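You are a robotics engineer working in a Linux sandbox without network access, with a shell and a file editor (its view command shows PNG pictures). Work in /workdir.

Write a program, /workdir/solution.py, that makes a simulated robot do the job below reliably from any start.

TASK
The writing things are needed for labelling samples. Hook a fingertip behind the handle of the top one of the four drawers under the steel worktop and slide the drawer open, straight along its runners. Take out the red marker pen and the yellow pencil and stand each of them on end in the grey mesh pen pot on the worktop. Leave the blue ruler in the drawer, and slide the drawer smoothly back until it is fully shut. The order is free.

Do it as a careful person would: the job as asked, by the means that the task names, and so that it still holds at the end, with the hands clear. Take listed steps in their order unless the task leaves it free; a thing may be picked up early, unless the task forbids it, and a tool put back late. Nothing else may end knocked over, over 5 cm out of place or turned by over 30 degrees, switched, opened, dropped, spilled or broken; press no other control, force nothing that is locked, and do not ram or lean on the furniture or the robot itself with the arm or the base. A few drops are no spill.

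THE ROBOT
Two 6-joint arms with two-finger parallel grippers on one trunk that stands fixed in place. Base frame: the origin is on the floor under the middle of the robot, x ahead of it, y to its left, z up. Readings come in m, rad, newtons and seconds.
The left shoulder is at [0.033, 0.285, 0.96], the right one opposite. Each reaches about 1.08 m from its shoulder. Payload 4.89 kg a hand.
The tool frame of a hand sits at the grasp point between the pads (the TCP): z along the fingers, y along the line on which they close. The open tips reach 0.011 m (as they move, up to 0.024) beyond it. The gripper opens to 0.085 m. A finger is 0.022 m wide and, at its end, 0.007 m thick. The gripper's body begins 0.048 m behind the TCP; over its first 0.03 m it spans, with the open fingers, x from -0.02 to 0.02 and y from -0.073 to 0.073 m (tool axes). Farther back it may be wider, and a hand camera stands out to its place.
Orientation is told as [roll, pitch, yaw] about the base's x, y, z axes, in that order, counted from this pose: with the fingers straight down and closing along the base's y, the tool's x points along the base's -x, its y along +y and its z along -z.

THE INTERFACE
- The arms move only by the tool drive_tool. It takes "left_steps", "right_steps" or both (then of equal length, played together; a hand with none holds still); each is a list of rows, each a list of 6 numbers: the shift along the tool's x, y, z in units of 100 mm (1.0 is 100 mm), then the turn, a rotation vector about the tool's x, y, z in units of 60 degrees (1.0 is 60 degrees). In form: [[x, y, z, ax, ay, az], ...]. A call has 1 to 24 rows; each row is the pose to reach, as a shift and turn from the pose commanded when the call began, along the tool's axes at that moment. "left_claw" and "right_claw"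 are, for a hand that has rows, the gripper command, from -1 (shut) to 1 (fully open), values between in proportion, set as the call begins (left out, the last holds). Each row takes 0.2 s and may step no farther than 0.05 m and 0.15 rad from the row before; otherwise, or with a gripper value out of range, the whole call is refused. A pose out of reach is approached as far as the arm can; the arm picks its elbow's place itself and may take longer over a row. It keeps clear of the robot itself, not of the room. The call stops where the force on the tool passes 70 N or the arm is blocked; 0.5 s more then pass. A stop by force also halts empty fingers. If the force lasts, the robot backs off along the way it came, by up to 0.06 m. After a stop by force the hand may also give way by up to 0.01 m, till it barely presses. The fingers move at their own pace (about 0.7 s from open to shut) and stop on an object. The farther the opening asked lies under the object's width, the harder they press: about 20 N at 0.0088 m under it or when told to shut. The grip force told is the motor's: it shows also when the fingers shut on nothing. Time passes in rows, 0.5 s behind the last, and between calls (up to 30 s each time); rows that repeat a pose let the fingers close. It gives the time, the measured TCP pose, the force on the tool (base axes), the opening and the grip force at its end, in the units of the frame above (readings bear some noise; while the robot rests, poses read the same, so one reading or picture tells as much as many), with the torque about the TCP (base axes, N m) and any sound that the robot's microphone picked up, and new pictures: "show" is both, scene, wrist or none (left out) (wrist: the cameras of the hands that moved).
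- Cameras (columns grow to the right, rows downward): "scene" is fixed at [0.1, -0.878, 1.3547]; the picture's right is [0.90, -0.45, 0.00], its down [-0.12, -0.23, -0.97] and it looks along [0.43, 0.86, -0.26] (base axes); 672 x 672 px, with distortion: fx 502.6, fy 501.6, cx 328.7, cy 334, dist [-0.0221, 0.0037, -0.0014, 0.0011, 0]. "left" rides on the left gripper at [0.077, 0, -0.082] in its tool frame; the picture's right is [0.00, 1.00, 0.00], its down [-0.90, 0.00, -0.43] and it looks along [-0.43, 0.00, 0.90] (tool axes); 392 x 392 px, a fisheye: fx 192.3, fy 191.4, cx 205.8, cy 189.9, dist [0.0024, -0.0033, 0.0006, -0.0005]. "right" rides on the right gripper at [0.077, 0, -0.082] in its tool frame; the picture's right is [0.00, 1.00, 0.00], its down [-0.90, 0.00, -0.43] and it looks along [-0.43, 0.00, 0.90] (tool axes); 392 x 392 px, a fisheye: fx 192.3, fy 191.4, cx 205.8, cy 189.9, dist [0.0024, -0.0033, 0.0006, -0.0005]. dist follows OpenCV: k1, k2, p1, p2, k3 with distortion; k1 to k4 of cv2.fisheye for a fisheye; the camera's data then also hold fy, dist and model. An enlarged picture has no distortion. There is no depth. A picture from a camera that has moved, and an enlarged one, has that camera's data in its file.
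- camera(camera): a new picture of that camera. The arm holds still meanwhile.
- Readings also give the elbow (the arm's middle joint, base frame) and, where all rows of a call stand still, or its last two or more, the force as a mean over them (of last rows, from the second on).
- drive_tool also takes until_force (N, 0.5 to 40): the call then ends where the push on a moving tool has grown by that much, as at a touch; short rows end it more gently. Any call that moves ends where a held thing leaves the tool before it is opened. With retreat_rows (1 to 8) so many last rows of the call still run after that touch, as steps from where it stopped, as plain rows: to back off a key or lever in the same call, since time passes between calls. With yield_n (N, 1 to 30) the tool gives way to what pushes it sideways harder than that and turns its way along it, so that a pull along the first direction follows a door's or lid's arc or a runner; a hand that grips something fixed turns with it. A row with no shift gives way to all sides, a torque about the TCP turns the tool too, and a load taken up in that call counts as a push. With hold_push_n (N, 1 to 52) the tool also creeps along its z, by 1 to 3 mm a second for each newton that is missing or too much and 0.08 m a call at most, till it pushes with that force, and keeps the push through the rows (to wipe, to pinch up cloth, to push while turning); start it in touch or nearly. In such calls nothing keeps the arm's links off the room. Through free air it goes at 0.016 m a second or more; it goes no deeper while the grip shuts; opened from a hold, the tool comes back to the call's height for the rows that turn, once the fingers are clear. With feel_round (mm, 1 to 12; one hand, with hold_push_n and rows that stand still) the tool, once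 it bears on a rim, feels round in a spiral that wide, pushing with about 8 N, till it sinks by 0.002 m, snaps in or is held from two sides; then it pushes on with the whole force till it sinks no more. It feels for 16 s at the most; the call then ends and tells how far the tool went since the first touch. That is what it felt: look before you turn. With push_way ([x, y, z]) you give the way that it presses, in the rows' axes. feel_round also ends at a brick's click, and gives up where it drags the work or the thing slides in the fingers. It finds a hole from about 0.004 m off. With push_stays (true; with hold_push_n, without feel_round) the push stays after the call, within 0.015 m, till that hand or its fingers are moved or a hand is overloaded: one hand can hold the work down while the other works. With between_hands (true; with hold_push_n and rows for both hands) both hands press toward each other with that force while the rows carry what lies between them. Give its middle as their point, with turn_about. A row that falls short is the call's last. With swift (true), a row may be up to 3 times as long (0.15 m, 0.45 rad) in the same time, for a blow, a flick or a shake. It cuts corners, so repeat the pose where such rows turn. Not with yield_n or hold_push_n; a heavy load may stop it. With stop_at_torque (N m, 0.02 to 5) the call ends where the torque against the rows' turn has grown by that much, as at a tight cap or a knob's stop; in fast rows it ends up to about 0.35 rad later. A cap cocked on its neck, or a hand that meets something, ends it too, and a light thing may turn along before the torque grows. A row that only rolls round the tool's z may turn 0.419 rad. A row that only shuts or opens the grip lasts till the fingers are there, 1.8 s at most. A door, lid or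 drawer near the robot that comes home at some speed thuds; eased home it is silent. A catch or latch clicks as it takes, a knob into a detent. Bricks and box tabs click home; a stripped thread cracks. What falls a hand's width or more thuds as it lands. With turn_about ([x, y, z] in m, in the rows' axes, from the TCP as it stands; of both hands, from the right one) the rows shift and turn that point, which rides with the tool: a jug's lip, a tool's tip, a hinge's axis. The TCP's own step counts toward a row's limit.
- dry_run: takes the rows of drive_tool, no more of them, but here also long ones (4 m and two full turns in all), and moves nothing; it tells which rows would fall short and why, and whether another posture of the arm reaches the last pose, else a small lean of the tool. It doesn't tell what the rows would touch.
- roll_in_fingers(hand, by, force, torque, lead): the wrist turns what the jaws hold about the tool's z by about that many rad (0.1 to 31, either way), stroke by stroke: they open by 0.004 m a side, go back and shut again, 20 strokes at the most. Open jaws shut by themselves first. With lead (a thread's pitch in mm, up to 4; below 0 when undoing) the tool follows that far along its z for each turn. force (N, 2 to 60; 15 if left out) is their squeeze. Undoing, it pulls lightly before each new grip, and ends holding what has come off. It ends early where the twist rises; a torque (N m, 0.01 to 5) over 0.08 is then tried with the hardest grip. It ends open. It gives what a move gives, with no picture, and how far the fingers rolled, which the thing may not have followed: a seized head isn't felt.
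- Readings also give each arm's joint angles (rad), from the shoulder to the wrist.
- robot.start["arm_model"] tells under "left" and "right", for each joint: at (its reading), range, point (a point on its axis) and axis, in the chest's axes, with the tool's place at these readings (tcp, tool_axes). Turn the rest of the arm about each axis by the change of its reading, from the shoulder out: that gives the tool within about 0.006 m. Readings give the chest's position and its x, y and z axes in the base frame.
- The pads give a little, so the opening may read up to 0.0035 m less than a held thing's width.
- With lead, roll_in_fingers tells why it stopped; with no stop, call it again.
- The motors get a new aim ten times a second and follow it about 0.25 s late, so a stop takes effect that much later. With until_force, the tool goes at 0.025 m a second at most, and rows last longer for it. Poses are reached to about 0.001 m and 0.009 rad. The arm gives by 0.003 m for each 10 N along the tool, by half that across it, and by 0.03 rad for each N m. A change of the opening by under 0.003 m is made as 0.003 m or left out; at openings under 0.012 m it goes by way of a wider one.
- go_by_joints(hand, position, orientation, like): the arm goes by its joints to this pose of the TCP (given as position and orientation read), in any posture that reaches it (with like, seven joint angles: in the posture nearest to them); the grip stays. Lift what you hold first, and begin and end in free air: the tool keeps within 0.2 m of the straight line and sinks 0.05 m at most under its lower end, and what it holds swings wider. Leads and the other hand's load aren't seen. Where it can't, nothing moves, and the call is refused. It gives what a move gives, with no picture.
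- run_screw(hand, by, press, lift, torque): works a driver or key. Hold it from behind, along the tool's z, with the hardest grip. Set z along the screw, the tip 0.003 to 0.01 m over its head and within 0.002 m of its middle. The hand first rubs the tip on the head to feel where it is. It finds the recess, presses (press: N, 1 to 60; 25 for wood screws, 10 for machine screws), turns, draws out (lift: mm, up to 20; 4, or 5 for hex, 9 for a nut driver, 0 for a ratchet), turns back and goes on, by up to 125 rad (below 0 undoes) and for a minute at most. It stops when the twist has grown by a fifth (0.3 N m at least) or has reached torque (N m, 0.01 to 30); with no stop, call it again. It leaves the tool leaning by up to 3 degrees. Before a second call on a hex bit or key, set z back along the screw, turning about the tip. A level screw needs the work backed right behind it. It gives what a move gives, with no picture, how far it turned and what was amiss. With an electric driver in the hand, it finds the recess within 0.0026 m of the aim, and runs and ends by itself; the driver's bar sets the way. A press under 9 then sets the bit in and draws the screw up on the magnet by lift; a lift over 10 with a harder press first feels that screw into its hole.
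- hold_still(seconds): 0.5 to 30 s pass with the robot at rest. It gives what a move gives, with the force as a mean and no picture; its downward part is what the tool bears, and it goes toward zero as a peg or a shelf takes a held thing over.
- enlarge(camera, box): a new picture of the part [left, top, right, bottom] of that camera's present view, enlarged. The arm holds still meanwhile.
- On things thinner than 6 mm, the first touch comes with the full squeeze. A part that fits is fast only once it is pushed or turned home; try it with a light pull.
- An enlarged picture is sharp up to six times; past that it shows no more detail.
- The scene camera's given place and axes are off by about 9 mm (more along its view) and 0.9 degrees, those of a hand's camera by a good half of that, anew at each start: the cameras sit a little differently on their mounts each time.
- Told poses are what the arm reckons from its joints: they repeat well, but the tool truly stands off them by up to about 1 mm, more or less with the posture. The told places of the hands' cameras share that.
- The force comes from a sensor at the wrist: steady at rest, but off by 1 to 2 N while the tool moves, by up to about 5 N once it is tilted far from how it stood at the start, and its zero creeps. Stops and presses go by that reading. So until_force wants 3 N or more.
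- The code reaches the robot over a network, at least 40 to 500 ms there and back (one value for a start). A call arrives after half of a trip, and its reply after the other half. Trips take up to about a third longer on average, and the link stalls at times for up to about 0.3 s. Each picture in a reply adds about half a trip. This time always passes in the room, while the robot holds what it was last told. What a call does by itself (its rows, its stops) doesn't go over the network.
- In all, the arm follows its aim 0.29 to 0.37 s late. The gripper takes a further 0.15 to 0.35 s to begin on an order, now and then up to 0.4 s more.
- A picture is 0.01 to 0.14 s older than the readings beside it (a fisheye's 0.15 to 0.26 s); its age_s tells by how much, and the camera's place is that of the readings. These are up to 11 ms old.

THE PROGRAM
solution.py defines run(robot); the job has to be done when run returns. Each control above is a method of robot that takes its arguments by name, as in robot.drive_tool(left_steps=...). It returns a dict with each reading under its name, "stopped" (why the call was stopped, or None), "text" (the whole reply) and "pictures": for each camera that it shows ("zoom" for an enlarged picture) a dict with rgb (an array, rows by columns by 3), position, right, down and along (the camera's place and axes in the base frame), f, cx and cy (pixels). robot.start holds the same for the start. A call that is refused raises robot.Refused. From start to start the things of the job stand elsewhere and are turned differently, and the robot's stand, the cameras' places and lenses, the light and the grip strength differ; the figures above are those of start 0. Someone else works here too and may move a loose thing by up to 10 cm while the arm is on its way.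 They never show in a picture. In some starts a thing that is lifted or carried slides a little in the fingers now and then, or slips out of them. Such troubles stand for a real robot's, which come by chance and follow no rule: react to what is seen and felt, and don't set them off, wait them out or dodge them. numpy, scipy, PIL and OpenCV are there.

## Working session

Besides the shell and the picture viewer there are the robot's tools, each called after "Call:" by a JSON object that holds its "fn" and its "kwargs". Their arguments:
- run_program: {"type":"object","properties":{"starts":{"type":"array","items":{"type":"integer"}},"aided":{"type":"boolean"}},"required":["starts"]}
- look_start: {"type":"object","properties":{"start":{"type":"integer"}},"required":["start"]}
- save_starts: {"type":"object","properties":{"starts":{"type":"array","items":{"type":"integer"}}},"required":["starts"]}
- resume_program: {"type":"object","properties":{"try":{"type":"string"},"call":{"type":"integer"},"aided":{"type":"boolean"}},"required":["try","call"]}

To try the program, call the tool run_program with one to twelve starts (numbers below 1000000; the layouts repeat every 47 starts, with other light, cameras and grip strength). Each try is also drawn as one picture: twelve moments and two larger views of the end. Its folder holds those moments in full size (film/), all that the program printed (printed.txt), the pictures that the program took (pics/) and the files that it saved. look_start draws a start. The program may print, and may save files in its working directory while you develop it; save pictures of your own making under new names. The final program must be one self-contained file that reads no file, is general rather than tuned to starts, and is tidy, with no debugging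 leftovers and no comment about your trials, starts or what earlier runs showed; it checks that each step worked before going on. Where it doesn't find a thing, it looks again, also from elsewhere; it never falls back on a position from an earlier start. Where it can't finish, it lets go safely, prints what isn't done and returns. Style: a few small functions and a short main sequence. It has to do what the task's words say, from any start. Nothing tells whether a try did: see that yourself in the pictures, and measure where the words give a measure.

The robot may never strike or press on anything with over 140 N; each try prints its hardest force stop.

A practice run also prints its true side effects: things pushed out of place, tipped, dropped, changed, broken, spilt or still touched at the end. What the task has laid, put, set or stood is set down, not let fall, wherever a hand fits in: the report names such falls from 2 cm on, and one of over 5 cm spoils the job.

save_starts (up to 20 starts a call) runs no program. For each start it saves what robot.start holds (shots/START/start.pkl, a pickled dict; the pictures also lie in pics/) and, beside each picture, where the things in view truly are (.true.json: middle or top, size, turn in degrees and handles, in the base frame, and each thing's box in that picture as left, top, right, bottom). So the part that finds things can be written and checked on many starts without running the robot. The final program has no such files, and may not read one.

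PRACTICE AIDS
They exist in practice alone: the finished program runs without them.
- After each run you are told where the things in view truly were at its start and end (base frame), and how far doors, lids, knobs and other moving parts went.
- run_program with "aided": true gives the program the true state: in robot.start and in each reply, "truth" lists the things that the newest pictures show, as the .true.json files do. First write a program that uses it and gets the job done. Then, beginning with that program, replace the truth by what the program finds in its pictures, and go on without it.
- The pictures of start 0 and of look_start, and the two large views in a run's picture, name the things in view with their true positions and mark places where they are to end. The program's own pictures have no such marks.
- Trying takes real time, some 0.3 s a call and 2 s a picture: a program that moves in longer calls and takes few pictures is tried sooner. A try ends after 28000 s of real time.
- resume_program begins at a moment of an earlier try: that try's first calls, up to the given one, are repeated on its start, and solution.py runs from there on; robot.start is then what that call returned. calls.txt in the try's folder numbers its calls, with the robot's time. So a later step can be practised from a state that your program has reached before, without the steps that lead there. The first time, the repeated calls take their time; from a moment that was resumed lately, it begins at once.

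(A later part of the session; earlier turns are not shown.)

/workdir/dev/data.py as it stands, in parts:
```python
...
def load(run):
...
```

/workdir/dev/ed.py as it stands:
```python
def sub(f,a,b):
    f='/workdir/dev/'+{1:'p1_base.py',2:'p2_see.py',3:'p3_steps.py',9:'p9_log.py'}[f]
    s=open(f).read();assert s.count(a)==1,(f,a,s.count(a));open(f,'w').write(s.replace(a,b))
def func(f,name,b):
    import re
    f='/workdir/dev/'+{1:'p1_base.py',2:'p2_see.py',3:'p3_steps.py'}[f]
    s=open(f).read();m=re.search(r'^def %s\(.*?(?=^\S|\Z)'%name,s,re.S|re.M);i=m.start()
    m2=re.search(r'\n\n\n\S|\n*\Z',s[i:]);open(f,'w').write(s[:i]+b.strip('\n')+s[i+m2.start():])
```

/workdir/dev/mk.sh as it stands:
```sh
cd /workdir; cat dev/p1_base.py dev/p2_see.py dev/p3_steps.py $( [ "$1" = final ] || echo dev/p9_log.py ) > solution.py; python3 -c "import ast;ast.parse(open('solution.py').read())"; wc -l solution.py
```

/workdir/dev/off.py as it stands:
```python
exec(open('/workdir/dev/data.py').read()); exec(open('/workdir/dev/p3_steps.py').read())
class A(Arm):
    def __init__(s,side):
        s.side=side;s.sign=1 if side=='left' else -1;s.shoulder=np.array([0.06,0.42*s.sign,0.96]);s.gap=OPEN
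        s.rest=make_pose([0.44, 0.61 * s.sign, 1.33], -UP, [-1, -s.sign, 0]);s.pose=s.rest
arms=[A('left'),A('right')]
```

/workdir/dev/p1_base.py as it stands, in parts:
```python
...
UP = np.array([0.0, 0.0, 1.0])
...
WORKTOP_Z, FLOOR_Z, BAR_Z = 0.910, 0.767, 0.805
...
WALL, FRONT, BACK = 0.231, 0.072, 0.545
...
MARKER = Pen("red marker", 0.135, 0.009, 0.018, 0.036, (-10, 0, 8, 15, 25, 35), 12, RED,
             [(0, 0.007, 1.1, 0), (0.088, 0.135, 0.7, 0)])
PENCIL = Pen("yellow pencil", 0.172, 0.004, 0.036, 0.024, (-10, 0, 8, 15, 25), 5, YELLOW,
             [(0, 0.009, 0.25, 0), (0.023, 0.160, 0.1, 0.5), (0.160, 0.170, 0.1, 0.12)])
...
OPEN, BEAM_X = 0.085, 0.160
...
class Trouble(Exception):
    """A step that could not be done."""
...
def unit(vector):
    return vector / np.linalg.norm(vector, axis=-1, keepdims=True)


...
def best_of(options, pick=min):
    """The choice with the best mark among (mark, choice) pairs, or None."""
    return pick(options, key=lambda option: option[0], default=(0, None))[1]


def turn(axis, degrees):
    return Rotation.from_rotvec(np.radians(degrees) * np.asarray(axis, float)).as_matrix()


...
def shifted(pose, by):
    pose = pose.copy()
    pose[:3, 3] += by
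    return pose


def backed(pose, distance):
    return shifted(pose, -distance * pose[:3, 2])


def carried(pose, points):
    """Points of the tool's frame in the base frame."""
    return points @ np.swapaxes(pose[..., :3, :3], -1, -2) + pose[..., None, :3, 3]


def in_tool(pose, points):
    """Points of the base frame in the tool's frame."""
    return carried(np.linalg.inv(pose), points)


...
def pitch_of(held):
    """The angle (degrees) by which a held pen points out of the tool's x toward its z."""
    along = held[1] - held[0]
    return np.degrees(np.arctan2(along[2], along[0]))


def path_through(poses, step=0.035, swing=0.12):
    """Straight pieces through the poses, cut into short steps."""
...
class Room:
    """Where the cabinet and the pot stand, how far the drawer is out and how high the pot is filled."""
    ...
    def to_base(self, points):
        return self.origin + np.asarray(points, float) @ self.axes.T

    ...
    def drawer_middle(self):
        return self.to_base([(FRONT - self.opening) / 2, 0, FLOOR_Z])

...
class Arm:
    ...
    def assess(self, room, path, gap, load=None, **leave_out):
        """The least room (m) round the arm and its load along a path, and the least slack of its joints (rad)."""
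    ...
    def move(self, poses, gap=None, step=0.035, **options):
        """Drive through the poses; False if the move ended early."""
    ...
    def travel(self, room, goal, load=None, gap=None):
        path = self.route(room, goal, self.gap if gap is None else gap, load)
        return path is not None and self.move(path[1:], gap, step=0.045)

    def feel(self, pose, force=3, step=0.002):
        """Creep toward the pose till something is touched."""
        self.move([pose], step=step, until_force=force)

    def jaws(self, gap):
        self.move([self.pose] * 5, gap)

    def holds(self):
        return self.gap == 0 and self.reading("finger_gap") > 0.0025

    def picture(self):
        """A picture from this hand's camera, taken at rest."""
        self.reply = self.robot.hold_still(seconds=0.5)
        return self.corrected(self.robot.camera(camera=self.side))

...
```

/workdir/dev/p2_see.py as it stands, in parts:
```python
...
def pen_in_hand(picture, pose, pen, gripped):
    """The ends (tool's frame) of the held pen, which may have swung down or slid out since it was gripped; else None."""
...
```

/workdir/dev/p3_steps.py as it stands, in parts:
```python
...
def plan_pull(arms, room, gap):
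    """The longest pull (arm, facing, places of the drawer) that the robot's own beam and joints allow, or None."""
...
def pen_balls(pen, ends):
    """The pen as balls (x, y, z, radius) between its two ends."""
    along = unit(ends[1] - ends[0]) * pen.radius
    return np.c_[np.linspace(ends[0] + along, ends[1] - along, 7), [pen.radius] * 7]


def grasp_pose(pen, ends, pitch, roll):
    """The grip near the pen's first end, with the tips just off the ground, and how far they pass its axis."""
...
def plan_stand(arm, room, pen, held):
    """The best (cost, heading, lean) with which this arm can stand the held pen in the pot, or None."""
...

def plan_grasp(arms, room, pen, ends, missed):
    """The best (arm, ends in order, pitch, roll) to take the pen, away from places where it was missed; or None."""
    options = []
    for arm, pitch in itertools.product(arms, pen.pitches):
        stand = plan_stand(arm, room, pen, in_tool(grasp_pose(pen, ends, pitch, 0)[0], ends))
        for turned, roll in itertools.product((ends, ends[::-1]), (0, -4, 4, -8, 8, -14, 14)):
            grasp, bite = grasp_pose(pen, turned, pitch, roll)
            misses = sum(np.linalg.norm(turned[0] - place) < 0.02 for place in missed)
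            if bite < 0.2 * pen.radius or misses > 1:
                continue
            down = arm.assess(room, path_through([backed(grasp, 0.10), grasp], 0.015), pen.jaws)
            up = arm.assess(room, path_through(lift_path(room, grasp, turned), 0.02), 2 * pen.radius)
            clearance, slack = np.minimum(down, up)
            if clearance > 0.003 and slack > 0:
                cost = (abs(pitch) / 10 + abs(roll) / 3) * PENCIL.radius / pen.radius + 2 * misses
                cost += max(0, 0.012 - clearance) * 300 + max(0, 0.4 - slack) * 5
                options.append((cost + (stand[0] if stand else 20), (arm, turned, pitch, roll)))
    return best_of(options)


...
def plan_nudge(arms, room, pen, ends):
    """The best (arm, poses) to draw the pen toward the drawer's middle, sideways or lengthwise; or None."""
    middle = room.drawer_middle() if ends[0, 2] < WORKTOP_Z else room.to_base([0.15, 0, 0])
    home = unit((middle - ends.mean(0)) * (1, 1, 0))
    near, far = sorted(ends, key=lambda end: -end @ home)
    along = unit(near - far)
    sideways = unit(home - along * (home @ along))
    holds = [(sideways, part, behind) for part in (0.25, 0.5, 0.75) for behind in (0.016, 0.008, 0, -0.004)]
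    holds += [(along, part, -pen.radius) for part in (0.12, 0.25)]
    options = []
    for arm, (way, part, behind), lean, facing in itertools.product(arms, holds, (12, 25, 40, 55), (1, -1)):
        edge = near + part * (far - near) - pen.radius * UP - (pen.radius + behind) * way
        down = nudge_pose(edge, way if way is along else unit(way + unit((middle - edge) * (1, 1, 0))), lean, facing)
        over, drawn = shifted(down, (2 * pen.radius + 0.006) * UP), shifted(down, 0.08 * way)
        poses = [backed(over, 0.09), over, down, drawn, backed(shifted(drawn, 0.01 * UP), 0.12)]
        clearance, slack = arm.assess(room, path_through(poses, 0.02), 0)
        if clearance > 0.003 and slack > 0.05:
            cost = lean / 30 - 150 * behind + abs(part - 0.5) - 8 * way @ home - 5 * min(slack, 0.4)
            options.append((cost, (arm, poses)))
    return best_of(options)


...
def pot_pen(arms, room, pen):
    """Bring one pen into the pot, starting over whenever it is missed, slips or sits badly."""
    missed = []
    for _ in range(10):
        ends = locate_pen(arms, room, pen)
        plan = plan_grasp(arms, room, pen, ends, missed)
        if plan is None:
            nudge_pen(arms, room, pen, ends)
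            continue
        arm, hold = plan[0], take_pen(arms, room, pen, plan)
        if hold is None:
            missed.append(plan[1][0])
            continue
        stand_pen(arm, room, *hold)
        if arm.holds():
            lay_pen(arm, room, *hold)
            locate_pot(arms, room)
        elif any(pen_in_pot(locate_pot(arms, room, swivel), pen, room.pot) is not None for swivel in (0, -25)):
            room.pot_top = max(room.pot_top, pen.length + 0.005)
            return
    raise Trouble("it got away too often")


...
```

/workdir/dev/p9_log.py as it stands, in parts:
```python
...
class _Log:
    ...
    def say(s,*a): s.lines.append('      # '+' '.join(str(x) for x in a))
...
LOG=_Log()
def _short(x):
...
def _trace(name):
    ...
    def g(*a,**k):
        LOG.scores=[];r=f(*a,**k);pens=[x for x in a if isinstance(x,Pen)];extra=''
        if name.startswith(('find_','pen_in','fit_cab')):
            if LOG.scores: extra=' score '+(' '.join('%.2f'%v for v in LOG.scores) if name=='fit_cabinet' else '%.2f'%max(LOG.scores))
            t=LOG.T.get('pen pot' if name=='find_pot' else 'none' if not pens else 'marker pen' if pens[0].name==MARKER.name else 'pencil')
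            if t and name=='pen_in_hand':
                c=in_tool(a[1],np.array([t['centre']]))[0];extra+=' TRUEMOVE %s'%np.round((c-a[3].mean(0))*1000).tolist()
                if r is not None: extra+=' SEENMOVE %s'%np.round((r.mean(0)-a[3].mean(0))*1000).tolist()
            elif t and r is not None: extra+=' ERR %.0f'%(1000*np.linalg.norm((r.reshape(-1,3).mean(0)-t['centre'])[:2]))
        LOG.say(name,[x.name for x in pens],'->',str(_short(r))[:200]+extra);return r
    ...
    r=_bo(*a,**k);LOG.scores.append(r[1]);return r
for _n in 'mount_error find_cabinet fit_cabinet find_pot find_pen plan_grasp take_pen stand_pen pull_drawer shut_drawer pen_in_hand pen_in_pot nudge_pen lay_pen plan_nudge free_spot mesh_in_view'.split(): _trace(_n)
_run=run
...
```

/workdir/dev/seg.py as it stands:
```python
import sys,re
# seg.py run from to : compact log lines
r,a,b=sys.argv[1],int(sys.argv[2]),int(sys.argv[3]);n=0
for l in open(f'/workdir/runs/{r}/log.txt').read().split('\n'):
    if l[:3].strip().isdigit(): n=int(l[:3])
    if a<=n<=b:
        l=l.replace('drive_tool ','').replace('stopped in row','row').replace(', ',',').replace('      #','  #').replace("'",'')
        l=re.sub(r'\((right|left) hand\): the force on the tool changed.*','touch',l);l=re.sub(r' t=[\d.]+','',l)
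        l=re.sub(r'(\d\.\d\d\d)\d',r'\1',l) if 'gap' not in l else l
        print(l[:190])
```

```bash
cd /workdir; python3 dev/seg.py 015_start14 0 18; cat > dev/t_plan.py <<'E'
exec(open('/workdir/dev/off.py').read())
import sys,time
L=pickle.load(open('/workdir/dev/lay.pkl','rb'));rng=np.random.default_rng(int(sys.argv[1]));T=time.time()
def opened(room):
    for gap in (OPEN,0.035):
        p=plan_pull(arms,room,gap)
        if p: room.opening=p[2][-1]
rooms={}
for k,d in L.items():
    room=Room(*d['room']);opened(room);room.pot=room.to_base([*d['pen pot'][:2],0.91]);rooms[k]=room
if sys.argv[1]=='0': print({k:round(float(r.opening),3) for k,r in rooms.items()})
n=0;nud=0
while time.time()-T<float(sys.argv[2]):
    k=rng.choice(list(rooms));room=rooms[k];pen=[MARKER,PENCIL][rng.random()<0.7];room.pot_top=0.098 if pen is MARKER else 0.14
    for _ in range(100):
        yaw=rng.uniform(0,np.pi);c=np.array([rng.uniform(0.08,0.45 if pen is PENCIL else 0.33),rng.uniform(-0.23,0.23),FLOOR_Z+pen.radius])
        e=c+np.outer((-.5,.5),pen.length*np.array([np.cos(yaw),np.sin(yaw),0]))
        if e[:,0].min()>FRONT+pen.radius and e[:,0].max()<0.52 and np.abs(e[:,1]).max()<WALL-pen.radius: break
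    ends=room.to_base(e-(room.opening,0,0));n+=1;story=[]
    for i in range(4):
        g=plan_grasp(arms,room,pen,ends,[])
        if g:
            arm,t,pitch,roll=g
            if plan_stand(arm,room,pen,in_tool(grasp_pose(pen,t,pitch,0)[0],t)) is None: story.append('nostand')
            break
        p=plan_nudge(arms,room,pen,ends)
        if p is None: story.append('STUCK');break
        ends=ends+0.85*(p[1][3]-p[1][2])[:3,3];story.append('nudge')
    nud+='nudge' in story
    if story not in([],['nudge']): print(k,round(room.opening,2),pen.name[0],np.round(c[:2],2),round(np.degrees(yaw)),story,flush=True)
print(n,'cases',nud,'nudged')
E
export OMP_NUM_THREADS=1 OPENBLAS_NUM_THREADS=1; (timeout 560 python3 dev/t_plan.py 0 450 > /tmp/a.txt & timeout 560 python3 dev/t_plan.py 1 450 > /tmp/b.txt; wait); cat /tmp/a.txt /tmp/b.txt | head -70
```

```text
  1 travel<look_at<locate_pen<_body<_resume right n=14 p=[0.5549,0.1673,1.0826] F=[-0.6,-0.1,0.1] gap=0.0853
  3 camera look_at<locate_pen<_body<_resume [marker pen [0.962,-0.082,0.98] yaw 160.0 z [0.913,1.047]] [pen pot [0.946,-0.076,0.959] yaw -53.0 z [0.91,1.008]] [pencil [0.767,0.155,0.771] yaw
  # find_pen [yellow pencil] -> [[0.679,0.155,0.771],[0.851,0.153,0.771]] score 0.84 ERR 2
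  # plan_grasp [yellow pencil] -> None
  # plan_nudge [yellow pencil] -> [left,[pose,pose,pose,pose,pose]]
  4 travel<take_turn<nudge_pen<_body<_resume right n=14 p=[0.4957,-0.2366,1.2129] F=[-1.3,1.0,-0.3] gap=0.0853
  5 travel<take_turn<nudge_pen<_body<_resume right n=13 p=[0.4396,-0.6097,1.3299] F=[-0.2,0.6,0.8] gap=0.0853
  6 travel<nudge_pen<_body<_resume left n=22 p=[0.6617,0.1545,0.8903] F=[-0.7,-0.2,1.1] gap=0.0000
  7 nudge_pen<_body<_resume left n=19 p=[0.6998,0.1556,0.8076] F=[-0.5,-1.2,1.6] gap=0.0000
  8 feel<nudge_pen<_body<_resume left n=8 p=[0.7001,0.1557,0.8021] F=[-0.5,-1.0,2.1] gap=0.0000 STOP row 5 touch
  9 nudge_pen<_body<_resume left n=22 p=[0.6195,0.1559,0.8019] F=[0.6,-1.6,5.0] gap=0.0000
 10 nudge_pen<_body<_resume left n=4 p=[0.5671,0.1561,0.9184] F=[0.1,-1.3,1.2] gap=0.0000
  # nudge_pen [yellow pencil] -> None
 11 travel<look_at<locate_pen<_body<_resume left n=7 p=[0.5561,0.1679,1.0819] F=[-0.4,-0.1,0.4] gap=0.0853
 13 camera look_at<locate_pen<_body<_resume [pencil [0.686,0.156,0.771] yaw 0.0 z [0.767,0.775]]
  # find_pen [yellow pencil] -> [[0.604,0.156,0.771],[0.776,0.156,0.771]] score 0.91 ERR 4
  # plan_grasp [yellow pencil] -> [right,[[0.604,0.156,0.771],[0.776,0.156,0.771]],15,0]
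 14 travel<take_turn<take_pen<_body<_resume left n=17 p=[0.4387,0.6089,1.3303] F=[-0.1,-0.4,0.2] gap=0.0853
 15 travel<take_pen<_body<_resume right n=18 p=[0.4871,-0.392,1.2051] F=[-1.2,0.2,0.9] gap=0.0241
 16 travel<take_pen<_body<_resume right n=18 p=[0.5392,-0.1637,1.0747] F=[-0.7,0.2,0.9] gap=0.0241
 17 travel<take_pen<_body<_resume right n=17 p=[0.6089,0.1564,0.8895] F=[-0.6,-0.8,1.5] gap=0.0241
{0: 0.445, 1: 0.465, 10: 0.455, 11: 0.355, 12: 0.465, 2: 0.465, 3: 0.465, 4: 0.465, 5: 0.445, 6: 0.465, 7: 0.445, 8: 0.445, 9: 0.465, 13: 0.455, 14: 0.445, 15: 0.445, 16: 0.465, 17: 0.465, 18: 0.455, 19: 0.455, 20: 0.445, 21: 0.455, 22: 0.445, 23: 0.465, 24: 0.465, 25: 0.465, 26: 0.465, 27: 0.465, 28: 0.465, 29: 0.445, 30: 0.445}
9 0.46 y [0.23 0.11] 141 ['nostand']
11 0.35 y [ 0.32 -0.1 ] 14 ['nostand']
17 0.46 y [0.41 0.14] 33 ['nostand']
17 0.46 y [0.25 0.19] 157 ['nostand']
0 0.44 y [ 0.38 -0.01] 36 ['nostand']
3 0.46 y [0.39 0.08] 128 ['nostand']
16 0.46 y [0.3  0.01] 173 ['nostand']
11 0.35 y [0.36 0.08] 26 ['nudge', 'nostand']
16 0.46 y [0.23 0.13] 93 ['nostand']
16 0.46 r [0.22 0.19] 169 ['nostand']
16 0.46 y [0.26 0.08] 72 ['nostand']
7 0.44 r [0.14 0.17] 23 ['nostand']
28 0.46 y [0.22 0.16] 48 ['nostand']
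16 0.46 y [0.38 0.06] 30 ['nostand']
7 0.44 y [0.4  0.12] 42 ['nostand']
26 0.46 y [0.36 0.18] 161 ['nostand']
11 0.35 y [ 0.44 -0.17] 148 ['STUCK']
25 0.46 y [0.19 0.17] 33 ['nostand']
0 0.44 y [0.32 0.18] 168 ['nostand']
16 0.46 y [ 0.42 -0.12] 110 ['nostand']
16 0.46 y [0.31 0.08] 84 ['nostand']
28 0.46 y [0.38 0.09] 37 ['nostand']
9 0.46 y [0.37 0.01] 21 ['nostand']
11 0.35 y [ 0.4  -0.08] 31 ['STUCK']
24 0.46 y [0.4 0.1] 112 ['nostand']
7 0.44 y [ 0.38 -0.12] 14 ['nostand']
24 0.46 y [0.34 0.03] 27 ['nostand']
16 0.46 y [ 0.15 -0.02] 45 ['nostand']
16 0.46 r [0.16 0.05] 19 ['nostand']
9 0.46 y [0.43 0.16] 145 ['nudge', 'nostand']
0 0.44 y [0.43 0.1 ] 130 ['nostand']
24 0.46 y [0.41 0.11] 150 ['nostand']
23 0.46 y [0.43 0.18] 179 ['nudge', 'nudge']
28 0.46 y [0.44 0.13] 142 ['nostand']
25 0.46 y [0.22 0.17] 151 ['nostand']
24 0.46 y [0.41 0.09] 121 ['nostand']
16 0.46 y [ 0.27 -0.04] 4 ['nostand']
0 0.44 y [0.31 0.19] 157 ['nostand']
16 0.46 y [0.19 0.09] 154 ['nostand']
11 0.35 y [ 0.41 -0.09] 83 ['STUCK']
16 0.46 r [0.27 0.14] 19 ['nostand']
17 0.46 y [0.42 0.13] 158 ['nostand']
26 0.46 y [0.33 0.11] 37 ['nostand']
991 cases 63 nudged
26 0.46 y [0.45 0.12] 36 ['nostand']
11 0.35 y [ 0.43 -0.07] 116 ['STUCK']
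3 0.46 y [0.36 0.09] 131 ['nostand']
25 0.46 y [0.44 0.09] 132 ['nostand']
16 0.46 y [0.27 0.06] 10 ['nostand']
25 0.46 y [0.37 0.09] 131 ['nostand']
11 0.35 y [0.39 0.11] 25 ['nudge', 'nostand']
23 0.46 r [ 0.09 -0.  ] 90 ['STUCK']
0 0.44 y [0.24 0.16] 43 ['nostand']
16 0.46 r [0.19 0.08] 4 ['nostand']
11 0.35 y [0.44 0.05] 109 ['STUCK']
16 0.46 r [0.32 0.09] 172 ['nostand']
12 0.46 r [0.3  0.18] 33 ['nostand']
25 0.46 y [0.27 0.16] 37 ['nostand']
25 0.46 y [0.42 0.01] 118 ['nostand']
11 0.35 y [ 0.41 -0.09] 14 ['nudge', 'nostand']
16 0.46 y [0.21 0.09] 87 ['nostand']
17 0.46 y [0.39 0.01] 34 ['nostand']
11 0.35 y [0.41 0.13] 118 ['STUCK']
3 0.46 y [0.4 0.1] 110 ['nostand']
24 0.46 y [0.36 0.22] 176 ['STUCK']
8 0.44 y [0.31 0.17] 36 ['nostand']
16 0.46 r [0.3  0.09] 39 ['nostand']
17 0.46 y [0.25 0.17] 160 ['nostand']
17 0.46 y [0.42 0.17] 27 ['nostand']
```

```bash
cd /workdir; python3 - <<'E'
exec(open('/workdir/dev/ed.py').read())
sub(3,"for behind in (0.016, 0.008, 0, -0.004)]","for behind in (0.016, 0.008, 0, -0.005, -0.011, -0.017, -0.022)]")
sub(3,'''    holds = [(sideways, part, behind) for part in (0.25, 0.5, 0.75) for behind in (0.016, 0.008, 0, -0.005, -0.011, -0.017, -0.022)]
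''','''    holds = list(itertools.product([sideways], (0.25, 0.5, 0.75), (0.016, 0.008, 0, -0.005, -0.011, -0.017, -0.022)))
''')
sub(3,'''def plan_grasp(arms, room, pen, ends, missed):
    """The best (arm, ends in order, pitch, roll) to take the pen, away from places where it was missed; or None."""
''','''def grasp_options(arms, room, pen, ends, missed=()):
    """Ways (cost, (arm, ends in order, pitch, roll)) to take the pen, away from places where it was missed."""
''')
sub(3,'''                options.append((cost + (stand[0] if stand else 20), (arm, turned, pitch, roll)))
    return best_of(options)
''','''                options.append((cost + (stand[0] if stand else 20), (arm, turned, pitch, roll)))
    return options
''')
sub(3,"plan = plan_grasp(arms, room, pen, ends, missed)","plan = best_of(grasp_options(arms, room, pen, ends, missed))")
func(3,'lay_pen','''
def lay_paths(arms, arm, room, pen, held):
    """Ways to lay the held pen in the drawer, the best to take it up from first; one that hangs swings flat as it lands."""
    pitch = np.clip(pitch_of(held), 0, 35)
    droop = np.radians(pitch_of(held) - pitch)
    options = []
    for aside, yaw in itertools.product((0, -0.08, 0.08), range(0, 360, 45)):
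        along = turn(UP, yaw) @ room.inward
        ends = room.drawer_middle() + aside * room.left + pen.radius * UP + np.outer((-0.5, 0.5), pen.length * along)
        down = grasp_pose(pen, ends, pitch, 0)[0]
        near = shifted(down, pen.length * (along * (1 - np.cos(droop)) + np.sin(droop) * UP) + 0.025 * UP)
        poses = [shifted(near, 0.1 * UP), near, down]
        clearance, slack = arm.assess(room, path_through([*poses, backed(down, 0.1)]), pen.jaws)
        if clearance > 0.005 and slack > 0:
            regrasp = min((cost for cost, _ in grasp_options(arms, room, pen, ends)), default=30)
            options.append((regrasp + 5 * abs(aside) - 50 * min(clearance, 0.02) - 5 * min(slack, 0.4), poses))
    return [poses for _, poses in sorted(options, key=lambda option: option[0])]


def lay_pen(arms, arm, room, pen, gripped):
    """Lay a held pen down in the open part of the drawer, to take it up anew."""
    held = pen_in_hand(arm.picture(), arm.pose, pen, gripped)
    held = gripped if held is None else held
    for above, near, down in lay_paths(arms, arm, room, pen, held):
        if arm.holds() and arm.travel(room, above, pen_balls(pen, held)):
            arm.move([near], step=0.02)
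            arm.feel(down, force=5, step=0.005)
            arm.jaws(pen.jaws)
            arm.move([backed(arm.pose, 0.1)], step=0.02)
    if arm.holds():
        raise Trouble("it could not be laid down")
''')
sub(3,"lay_pen(arm, room, *hold)","lay_pen(arms, arm, room, *hold)")
sub(9," plan_grasp take_pen"," take_pen")
sub(9,"        LOG.scores=[];r=f","        if name=='take_pen': LOG.say('plan',_short(a[3]))\n        LOG.scores=[];r=f")
s=open('/workdir/dev/t_plan.py').read()
s=s.replace("g=plan_grasp(arms,room,pen,ends,[])","g=best_of(grasp_options(arms,room,pen,ends))")
s=s.replace("""            if plan_stand(arm,room,pen,in_tool(grasp_pose(pen,t,pitch,0)[0],t)) is None: story.append('nostand')
            break
""","""            held=in_tool(grasp_pose(pen,t,pitch,0)[0],t)
            if plan_stand(arm,room,pen,held) is not None: break
            story.append('lay');w=lay_paths(arms,arm,room,pen,held)
            if not w: story.append('NOLAY');break
            ends=carried(w[0][2],held);continue
""").replace("if story not in([],['nudge'])","if story not in([],['nudge'],['lay'],['nudge','lay'])")
open('/workdir/dev/t_plan.py','w').write(s)
E
export OMP_NUM_THREADS=1 OPENBLAS_NUM_THREADS=1; (timeout 560 python3 dev/t_plan.py 2 500 > /tmp/a.txt & timeout 560 python3 dev/t_plan.py 1 500 > /tmp/b.txt; wait); cat /tmp/a.txt /tmp/b.txt | head -50
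```

```text
11 0.35 y [0.41 0.13] 46 ['STUCK']
11 0.35 y [ 0.38 -0.12] 71 ['nudge', 'nudge']
11 0.35 y [ 0.41 -0.09] 102 ['STUCK']
11 0.35 y [ 0.41 -0.08] 121 ['STUCK']
11 0.35 y [ 0.44 -0.13] 37 ['STUCK']
656 cases 47 nudged
11 0.35 y [ 0.43 -0.07] 116 ['STUCK']
11 0.35 y [0.44 0.05] 109 ['STUCK']
11 0.35 y [0.41 0.13] 118 ['STUCK']
675 cases 46 nudged
```

```bash
cd /workdir; python3 - <<'E'
exec(open('/workdir/dev/ed.py').read())
sub(3,"way if way is along else unit(way + unit((middle - edge) * (1, 1, 0)))","unit(way + 2 * unit((middle - edge) * (1, 1, 0)))")
sub(3,"for part in (0.12, 0.25)]","for part in (0.07, 0.15, 0.25)]")
sub(3,"(12, 25, 40, 55), (1, -1))","(12, 25, 40, 52, 62), (1, -1))")
E
cat > /tmp/d5.py <<'E'
exec(open('/workdir/dev/off.py').read())
import time
L=pickle.load(open('/workdir/dev/lay.pkl','rb'));d=L[11];room=Room(*d['room']);room.opening=0.355;room.pot=room.to_base([*d['pen pot'][:2],0.91]);pen=PENCIL
for u,v,yaw in[(.41,.13,46),(.41,-.09,102),(.41,-.08,121),(.44,-.13,37),(.43,-.07,116),(.44,.05,109),(.41,.13,118),(.38,0,90),(.39,0,90),(.40,0,90),(.36,.222,0),(.2,-.226,0),(.077,0,90)]:
    yaw=np.radians(yaw);ends=room.to_base([u-0.355,v,0.771]+np.outer((-.5,.5),pen.length*np.array([np.cos(yaw),np.sin(yaw),0])));t=time.time()
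    p=plan_nudge(arms,room,pen,ends);print(u,v,round(np.degrees(yaw)),p and (p[0].side,np.round(p[1][2][:3,2],2),np.round((p[1][3]-p[1][2])[:2,3],2)),round(time.time()-t,1))
E
python3 /tmp/d5.py; sh dev/mk.sh
```

```text
0.41 0.13 46 ('right', array([ 0.63,  0.12, -0.77]), array([-0.06,  0.06])) 1.2
0.41 -0.09 102 None 1.2
0.41 -0.08 121 ('left', array([ 0.64, -0.03, -0.77]), array([-0.07, -0.04])) 1.1
0.44 -0.13 37 None 1.2
0.43 -0.07 116 None 1.2
0.44 0.05 109 None 1.2
0.41 0.13 118 None 1.2
0.38 0 90 ('left', array([ 0.63,  0.12, -0.77]), array([-0.08,  0.  ])) 1.1
0.39 0 90 ('left', array([ 0.63,  0.11, -0.77]), array([-0.08,  0.  ])) 1.2
0.4 0 90 None 1.2
0.36 0.222 0 ('left', array([ 0.26,  0.84, -0.47]), array([ 0.  , -0.08])) 1.2
0.2 -0.226 0 ('left', array([-0.02, -0.42, -0.91]), array([0.  , 0.08])) 1.2
0.077 0 90 ('left', array([-0.42,  0.  , -0.91]), array([0.08, 0.  ])) 1.2
985 solution.py
```

Call:
{"fn": "run_program", "kwargs": {"starts": [31,32,33,34,35,36,37,38,39,40,41,42], "aided": true}}

```text
start 31: the program ran to its end; ended at 202 s after 80 calls; force stops 0; side effects: none; picture: runs/016_start31/film.png
truly, at the start (base frame, m): top sink unit drawer middle [1.025, 0.114, 0.787], slid to 0.0 (shut 0.0, open 0.475); pen pot middle [0.993, -0.185, 0.959], turned 121.0 degrees
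truly, at the end (base frame, m): top sink unit drawer middle [1.025, 0.114, 0.787], slid to -0.0 (shut 0.0, open 0.475); marker pen middle [1.006, -0.18, 0.979], turned 18.0 degrees; pen pot middle [0.993, -0.185, 0.959], turned 121.0 degrees; pencil middle [1.011, -0.19, 0.986], turned 15.0 degrees
truly, parts that move: top sink unit drawer slides from 0 (shut) to 475 (open) mm: 0 at the start, 0 to 465.4 on the way, -0 at the end; second sink unit drawer slides from 0 (shut) to 475 (open) mm: 0 at the start, 0 to 0 on the way, 0 at the end; third sink unit drawer slides from 0 (shut) to 475 (open) mm: 0 at the start, 0 to 0 on the way, 0 at the end; tap spout turns from 0 (shut) to 60 (open) degrees: 0 at the start, 0 to 0 on the way, 0 at the end

start 32: the program ran to its end; ended at 222 s after 86 calls; force stops 0; side effects: none; picture: runs/016_start32/film.png
truly, at the start (base frame, m): top sink unit drawer middle [0.975, 0.064, 0.787], slid to 0.0 (shut 0.0, open 0.475); pen pot middle [0.792, -0.261, 0.959], turned -118.0 degrees
truly, at the end (base frame, m): top sink unit drawer middle [0.975, 0.064, 0.787], slid to -0.0 (shut 0.0, open 0.475); marker pen middle [0.804, -0.273, 0.98], turned 139.0 degrees; pen pot middle [0.792, -0.261, 0.959], turned -118.0 degrees; pencil middle [0.808, -0.262, 0.986], turned -16.0 degrees
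truly, parts that move: top sink unit drawer slides from 0 (shut) to 475 (open) mm: 0 at the start, 0 to 439.1 on the way, -0 at the end; second sink unit drawer slides from 0 (shut) to 475 (open) mm: 0 at the start, 0 to 0 on the way, 0 at the end; third sink unit drawer slides from 0 (shut) to 475 (open) mm: 0 at the start, 0 to 0 on the way, 0 at the end

start 33: the program ran to its end; ended at 238 s after 89 calls; force stops 0; side effects: none; picture: runs/016_start33/film.png
truly, at the start (base frame, m): top sink unit drawer middle [0.925, 0.014, 0.787], slid to 0.0 (shut 0.0, open 0.475); pen pot middle [0.886, -0.166, 0.959], turned -83.0 degrees; microfibre cloth middle [0.832, 0.098, 0.913], its own corners [[0.718, 0.216, 0.913], [0.713, -0.008, 0.914], [0.939, -0.015, 0.913], [0.944, 0.209, 0.914]], 100% lying open
truly, at the end (base frame, m): top sink unit drawer middle [0.925, 0.014, 0.787], slid to -0.0 (shut 0.0, open 0.475); marker pen middle [0.9, -0.175, 0.98], turned 144.0 degrees; pen pot middle [0.886, -0.166, 0.959], turned -83.0 degrees; pencil middle [0.902, -0.164, 0.985], turned 173.0 degrees
truly, parts that move: top sink unit drawer slides from 0 (shut) to 475 (open) mm: 0 at the start, 0 to 450.3 on the way, -0 at the end; second sink unit drawer slides from 0 (shut) to 475 (open) mm: 0 at the start, 0 to 0 on the way, 0 at the end; third sink unit drawer slides from 0 (shut) to 475 (open) mm: 0 at the start, 0 to 0 on the way, 0 at the end

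start 34: the program ran to its end; ended at 204 s after 80 calls; force stops 0; side effects: none; picture: runs/016_start34/film.png
truly, at the start (base frame, m): top sink unit drawer middle [0.975, 0.064, 0.787], slid to 0.0 (shut 0.0, open 0.475); pen pot middle [0.969, -0.189, 0.959], turned 67.0 degrees
truly, at the end (base frame, m): top sink unit drawer middle [0.975, 0.064, 0.787], slid to -0.0 (shut 0.0, open 0.475); marker pen middle [0.98, -0.19, 0.977], turned 11.0 degrees; pen pot middle [0.969, -0.189, 0.959], turned 67.0 degrees; pencil middle [0.982, -0.175, 0.987], turned 18.0 degrees
truly, parts that move: top sink unit drawer slides from 0 (shut) to 475 (open) mm: 0 at the start, 0 to 444.1 on the way, -0 at the end; second sink unit drawer slides from 0 (shut) to 475 (open) mm: 0 at the start, 0 to 0 on the way, 0 at the end; third sink unit drawer slides from 0 (shut) to 475 (open) mm: 0 at the start, 0 to 0 on the way, 0 at the end

start 35: the program ran to its end; ended at 233 s after 88 calls; force stops 0; side effects: none; picture: runs/016_start35/film.png
truly, at the start (base frame, m): top sink unit drawer middle [1.088, -0.29, 0.787], slid to 0.0 (shut 0.0, open 0.475); pen pot middle [0.918, -0.505, 0.959], turned 2.0 degrees
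truly, at the end (base frame, m): top sink unit drawer middle [1.088, -0.29, 0.787], slid to -0.0 (shut 0.0, open 0.475); marker pen middle [0.934, -0.507, 0.98], turned 166.0 degrees; pen pot middle [0.918, -0.505, 0.959], turned 2.0 degrees; pencil middle [0.933, -0.496, 0.986], turned -179.0 degrees
truly, parts that move: top sink unit drawer slides from 0 (shut) to 475 (open) mm: 0 at the start, 0 to 460.7 on the way, -0 at the end; second sink unit drawer slides from 0 (shut) to 475 (open) mm: 0 at the start, 0 to 0 on the way, 0 at the end; third sink unit drawer slides from 0 (shut) to 475 (open) mm: 0 at the start, 0 to 0 on the way, 0 at the end; tap spout turns from 0 (shut) to 60 (open) degrees: 0 at the start, 0 to 0 on the way, 0 at the end

start 36: the program ran to its end; ended at 234 s after 85 calls; force stops 0; side effects: none; picture: runs/016_start36/film.png
truly, at the start (base frame, m): top sink unit drawer middle [1.075, 0.114, 0.787], slid to 0.0 (shut 0.0, open 0.475); pen pot middle [0.897, 0.011, 0.959], turned 18.0 degrees
truly, at the end (base frame, m): top sink unit drawer middle [1.075, 0.114, 0.787], slid to -0.0 (shut 0.0, open 0.475); marker pen middle [0.912, 0.004, 0.98], turned 153.0 degrees; pen pot middle [0.897, 0.011, 0.959], turned 18.0 degrees; pencil middle [0.912, 0.014, 0.985], turned -179.0 degrees
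truly, parts that move: top sink unit drawer slides from 0 (shut) to 475 (open) mm: 0 at the start, 0 to 460.9 on the way, -0 at the end; second sink unit drawer slides from 0 (shut) to 475 (open) mm: 0 at the start, 0 to 0 on the way, 0 at the end; third sink unit drawer slides from 0 (shut) to 475 (open) mm: 0 at the start, 0 to 0 on the way, 0 at the end

start 37: the program ran to its end; ended at 230 s after 87 calls; force stops 0; side effects: none; picture: runs/016_start37/film.png
truly, at the start (base frame, m): top sink unit drawer middle [0.925, 0.014, 0.787], slid to 0.0 (shut 0.0, open 0.475); pen pot middle [0.837, -0.176, 0.959], turned 153.0 degrees
truly, at the end (base frame, m): top sink unit drawer middle [0.925, 0.014, 0.787], slid to -0.0 (shut 0.0, open 0.475); marker pen middle [0.847, -0.189, 0.98], turned -40.0 degrees; pen pot middle [0.837, -0.177, 0.959], turned 154.0 degrees; pencil middle [0.852, -0.173, 0.985], turned -177.0 degrees
truly, parts that move: top sink unit drawer slides from 0 (shut) to 475 (open) mm: 0 at the start, 0 to 452.1 on the way, -0 at the end; second sink unit drawer slides from 0 (shut) to 475 (open) mm: 0 at the start, 0 to 0 on the way, 0 at the end; third sink unit drawer slides from 0 (shut) to 475 (open) mm: 0 at the start, 0 to 0 on the way, 0 at the end

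start 38: the program ran to its end; ended at 205 s after 83 calls; force stops 0; side effects: none; picture: runs/016_start38/film.png
truly, at the start (base frame, m): top sink unit drawer middle [1.025, 0.014, 0.787], slid to 0.0 (shut 0.0, open 0.475); pen pot middle [0.819, -0.129, 0.959], turned 95.0 degrees
truly, at the end (base frame, m): top sink unit drawer middle [1.025, 0.014, 0.787], slid to -0.0 (shut 0.0, open 0.475); marker pen middle [0.835, -0.133, 0.98], turned 158.0 degrees; pen pot middle [0.819, -0.129, 0.959], turned 95.0 degrees; pencil middle [0.828, -0.143, 0.986], turned 149.0 degrees
truly, parts that move: top sink unit drawer slides from 0 (shut) to 475 (open) mm: 0 at the start, 0 to 463 on the way, -0 at the end; second sink unit drawer slides from 0 (shut) to 475 (open) mm: 0 at the start, 0 to 0 on the way, 0 at the end; third sink unit drawer slides from 0 (shut) to 475 (open) mm: 0 at the start, 0 to 0 on the way, 0 at the end

start 39: the program ran to its end; ended at 188 s after 78 calls; force stops 0; side effects: none; picture: runs/016_start39/film.png
truly, at the start (base frame, m): top sink unit drawer middle [0.912, -0.679, 0.787], slid to 0.0 (shut 0.0, open 0.475); pen pot middle [0.64, -0.783, 0.959], turned 31.0 degrees
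truly, at the end (base frame, m): top sink unit drawer middle [0.912, -0.679, 0.787], slid to -0.0 (shut 0.0, open 0.475); marker pen middle [0.652, -0.793, 0.979], turned 137.0 degrees; pen pot middle [0.64, -0.783, 0.959], turned 31.0 degrees; pencil middle [0.658, -0.784, 0.987], turned -26.0 degrees
truly, parts that move: top sink unit drawer slides from 0 (shut) to 475 (open) mm: 0 at the start, 0 to 462.1 on the way, -0 at the end; second sink unit drawer slides from 0 (shut) to 475 (open) mm: 0 at the start, 0 to 0 on the way, 0 at the end; third sink unit drawer slides from 0 (shut) to 475 (open) mm: 0 at the start, 0 to 0 on the way, 0 at the end

start 40: the program ran to its end; ended at 228 s after 91 calls; force stops 0; side effects: none; picture: runs/016_start40/film.png
truly, at the start (base frame, m): top sink unit drawer middle [0.925, 0.114, 0.787], slid to 0.0 (shut 0.0, open 0.475); pen pot middle [0.784, -0.207, 0.959], turned 131.0 degrees
truly, at the end (base frame, m): top sink unit drawer middle [0.925, 0.114, 0.787], slid to -0.0 (shut 0.0, open 0.475); marker pen middle [0.793, -0.221, 0.979], turned -45.0 degrees; pen pot middle [0.784, -0.207, 0.959], turned 131.0 degrees; pencil middle [0.795, -0.194, 0.986], turned 32.0 degrees
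truly, parts that move: top sink unit drawer slides from 0 (shut) to 475 (open) mm: 0 at the start, 0 to 452 on the way, -0 at the end; second sink unit drawer slides from 0 (shut) to 475 (open) mm: 0 at the start, 0 to 0 on the way, 0 at the end; third sink unit drawer slides from 0 (shut) to 475 (open) mm: 0 at the start, 0 to 0 on the way, 0 at the end

start 41: the program ran to its end; ended at 213 s after 84 calls; force stops 0; side effects: none; picture: runs/016_start41/film.png
truly, at the start (base frame, m): top sink unit drawer middle [0.925, 0.014, 0.787], slid to 0.0 (shut 0.0, open 0.475); pen pot middle [1.047, -0.134, 0.959], turned 163.0 degrees
truly, at the end (base frame, m): top sink unit drawer middle [0.925, 0.014, 0.787], slid to -0.0 (shut 0.0, open 0.475); marker pen middle [1.06, -0.127, 0.979], turned 27.0 degrees; pen pot middle [1.047, -0.134, 0.959], turned 163.0 degrees; pencil middle [1.065, -0.137, 0.986], turned -154.0 degrees
truly, parts that move: top sink unit drawer slides from 0 (shut) to 475 (open) mm: 0 at the start, 0 to 456.1 on the way, -0 at the end; second sink unit drawer slides from 0 (shut) to 475 (open) mm: 0 at the start, 0 to 0 on the way, 0 at the end; third sink unit drawer slides from 0 (shut) to 475 (open) mm: 0 at the start, 0 to 0 on the way, 0 at the end

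start 42: the program ran to its end; ended at 224 s after 90 calls; force stops 0; side effects: none; picture: runs/016_start42/film.png
truly, at the start (base frame, m): top sink unit drawer middle [0.975, 0.164, 0.787], slid to 0.0 (shut 0.0, open 0.475); pen pot middle [1.003, 0.073, 0.959], turned -120.0 degrees
truly, at the end (base frame, m): top sink unit drawer middle [0.975, 0.164, 0.787], slid to -0.0 (shut 0.0, open 0.475); marker pen middle [1.021, 0.075, 0.98], turned 178.0 degrees; pen pot middle [1.003, 0.073, 0.959], turned -120.0 degrees; pencil middle [1.015, 0.06, 0.985], turned 164.0 degrees
truly, parts that move: top sink unit drawer slides from 0 (shut) to 475 (open) mm: 0 at the start, 0 to 457.7 on the way, -0 at the end; second sink unit drawer slides from 0 (shut) to 475 (open) mm: 0 at the start, 0 to 0 on the way, 0 at the end; third sink unit drawer slides from 0 (shut) to 475 (open) mm: 0 at the start, 0 to 0 on the way, 0 at the end
```

```bash
cd /workdir; python3 dev/summ.py '016_*' | cut -c1-600
```

```text
016_start31 n=80 t=201.5 takeM standM takeP standP pen_in_potP-err17@72 | cabinet=0.80 pot=0.86 pen=0.89 hand=0.76 inpot=0.83 | 
016_start32 n=86 t=221.7 takeM standM takeP standP pen_in_potP-err14@79 | cabinet=0.77 pot=0.86 pen=0.88 hand=0.95 inpot=0.77 | 
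016_start33 n=89 t=238.0 takeM standM takeP standP | cabinet=0.82 pot=0.84 pen=0.87 hand=0.95 inpot=0.74 | 
016_start34 n=80 t=204.1 takeM standM takeP standP pen_in_potP-err17@72 | cabinet=0.85 pot=0.78 pen=0.85 hand=0.75 inpot=0.83 | 
016_start35 n=88 t=232.4 takeM standM takeP standP | cabinet=0.87 pot=0.84 pen=0.88 hand=0.94 inpot=0.75 | 
016_start36 n=85 t=233.7 takeM standM takeP standP | cabinet=0.78 pot=0.63 pen=0.86 hand=0.94 inpot=0.76 | 
016_start37 n=87 t=229.9 takeM standM takeP standP | cabinet=0.79 pot=0.85 pen=0.86 hand=0.80 inpot=0.83 | 
016_start38 n=83 t=205.4 takeM standM takeP standP | cabinet=0.77 pot=0.79 pen=0.84 hand=0.95 inpot=0.73 | 
016_start39 n=78 t=188.2 takeM standM takeP standP pen_in_potP-err20@72 | cabinet=0.74 pot=0.83 pen=0.84 hand=0.93 inpot=0.71 | 
016_start40 n=91 t=228.3 takeM standM takeP standP pen_in_potP-err22@84 | cabinet=0.80 pot=0.80 pen=0.85 hand=0.81 inpot=0.82 | 
016_start41 n=84 t=213.2 takeM standM takeP standP pen_in_potP-err52@76 | cabinet=0.85 pot=0.84 pen=0.86 hand=0.75 inpot=0.81 | 
016_start42 n=90 t=224.2 find_pot-err14@8 takeM standM takeP standP pen_in_potP-err13@81 | cabinet=0.80 pot=0.88 pen=0.83 hand=0.88 inpot=0.75 | 
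```

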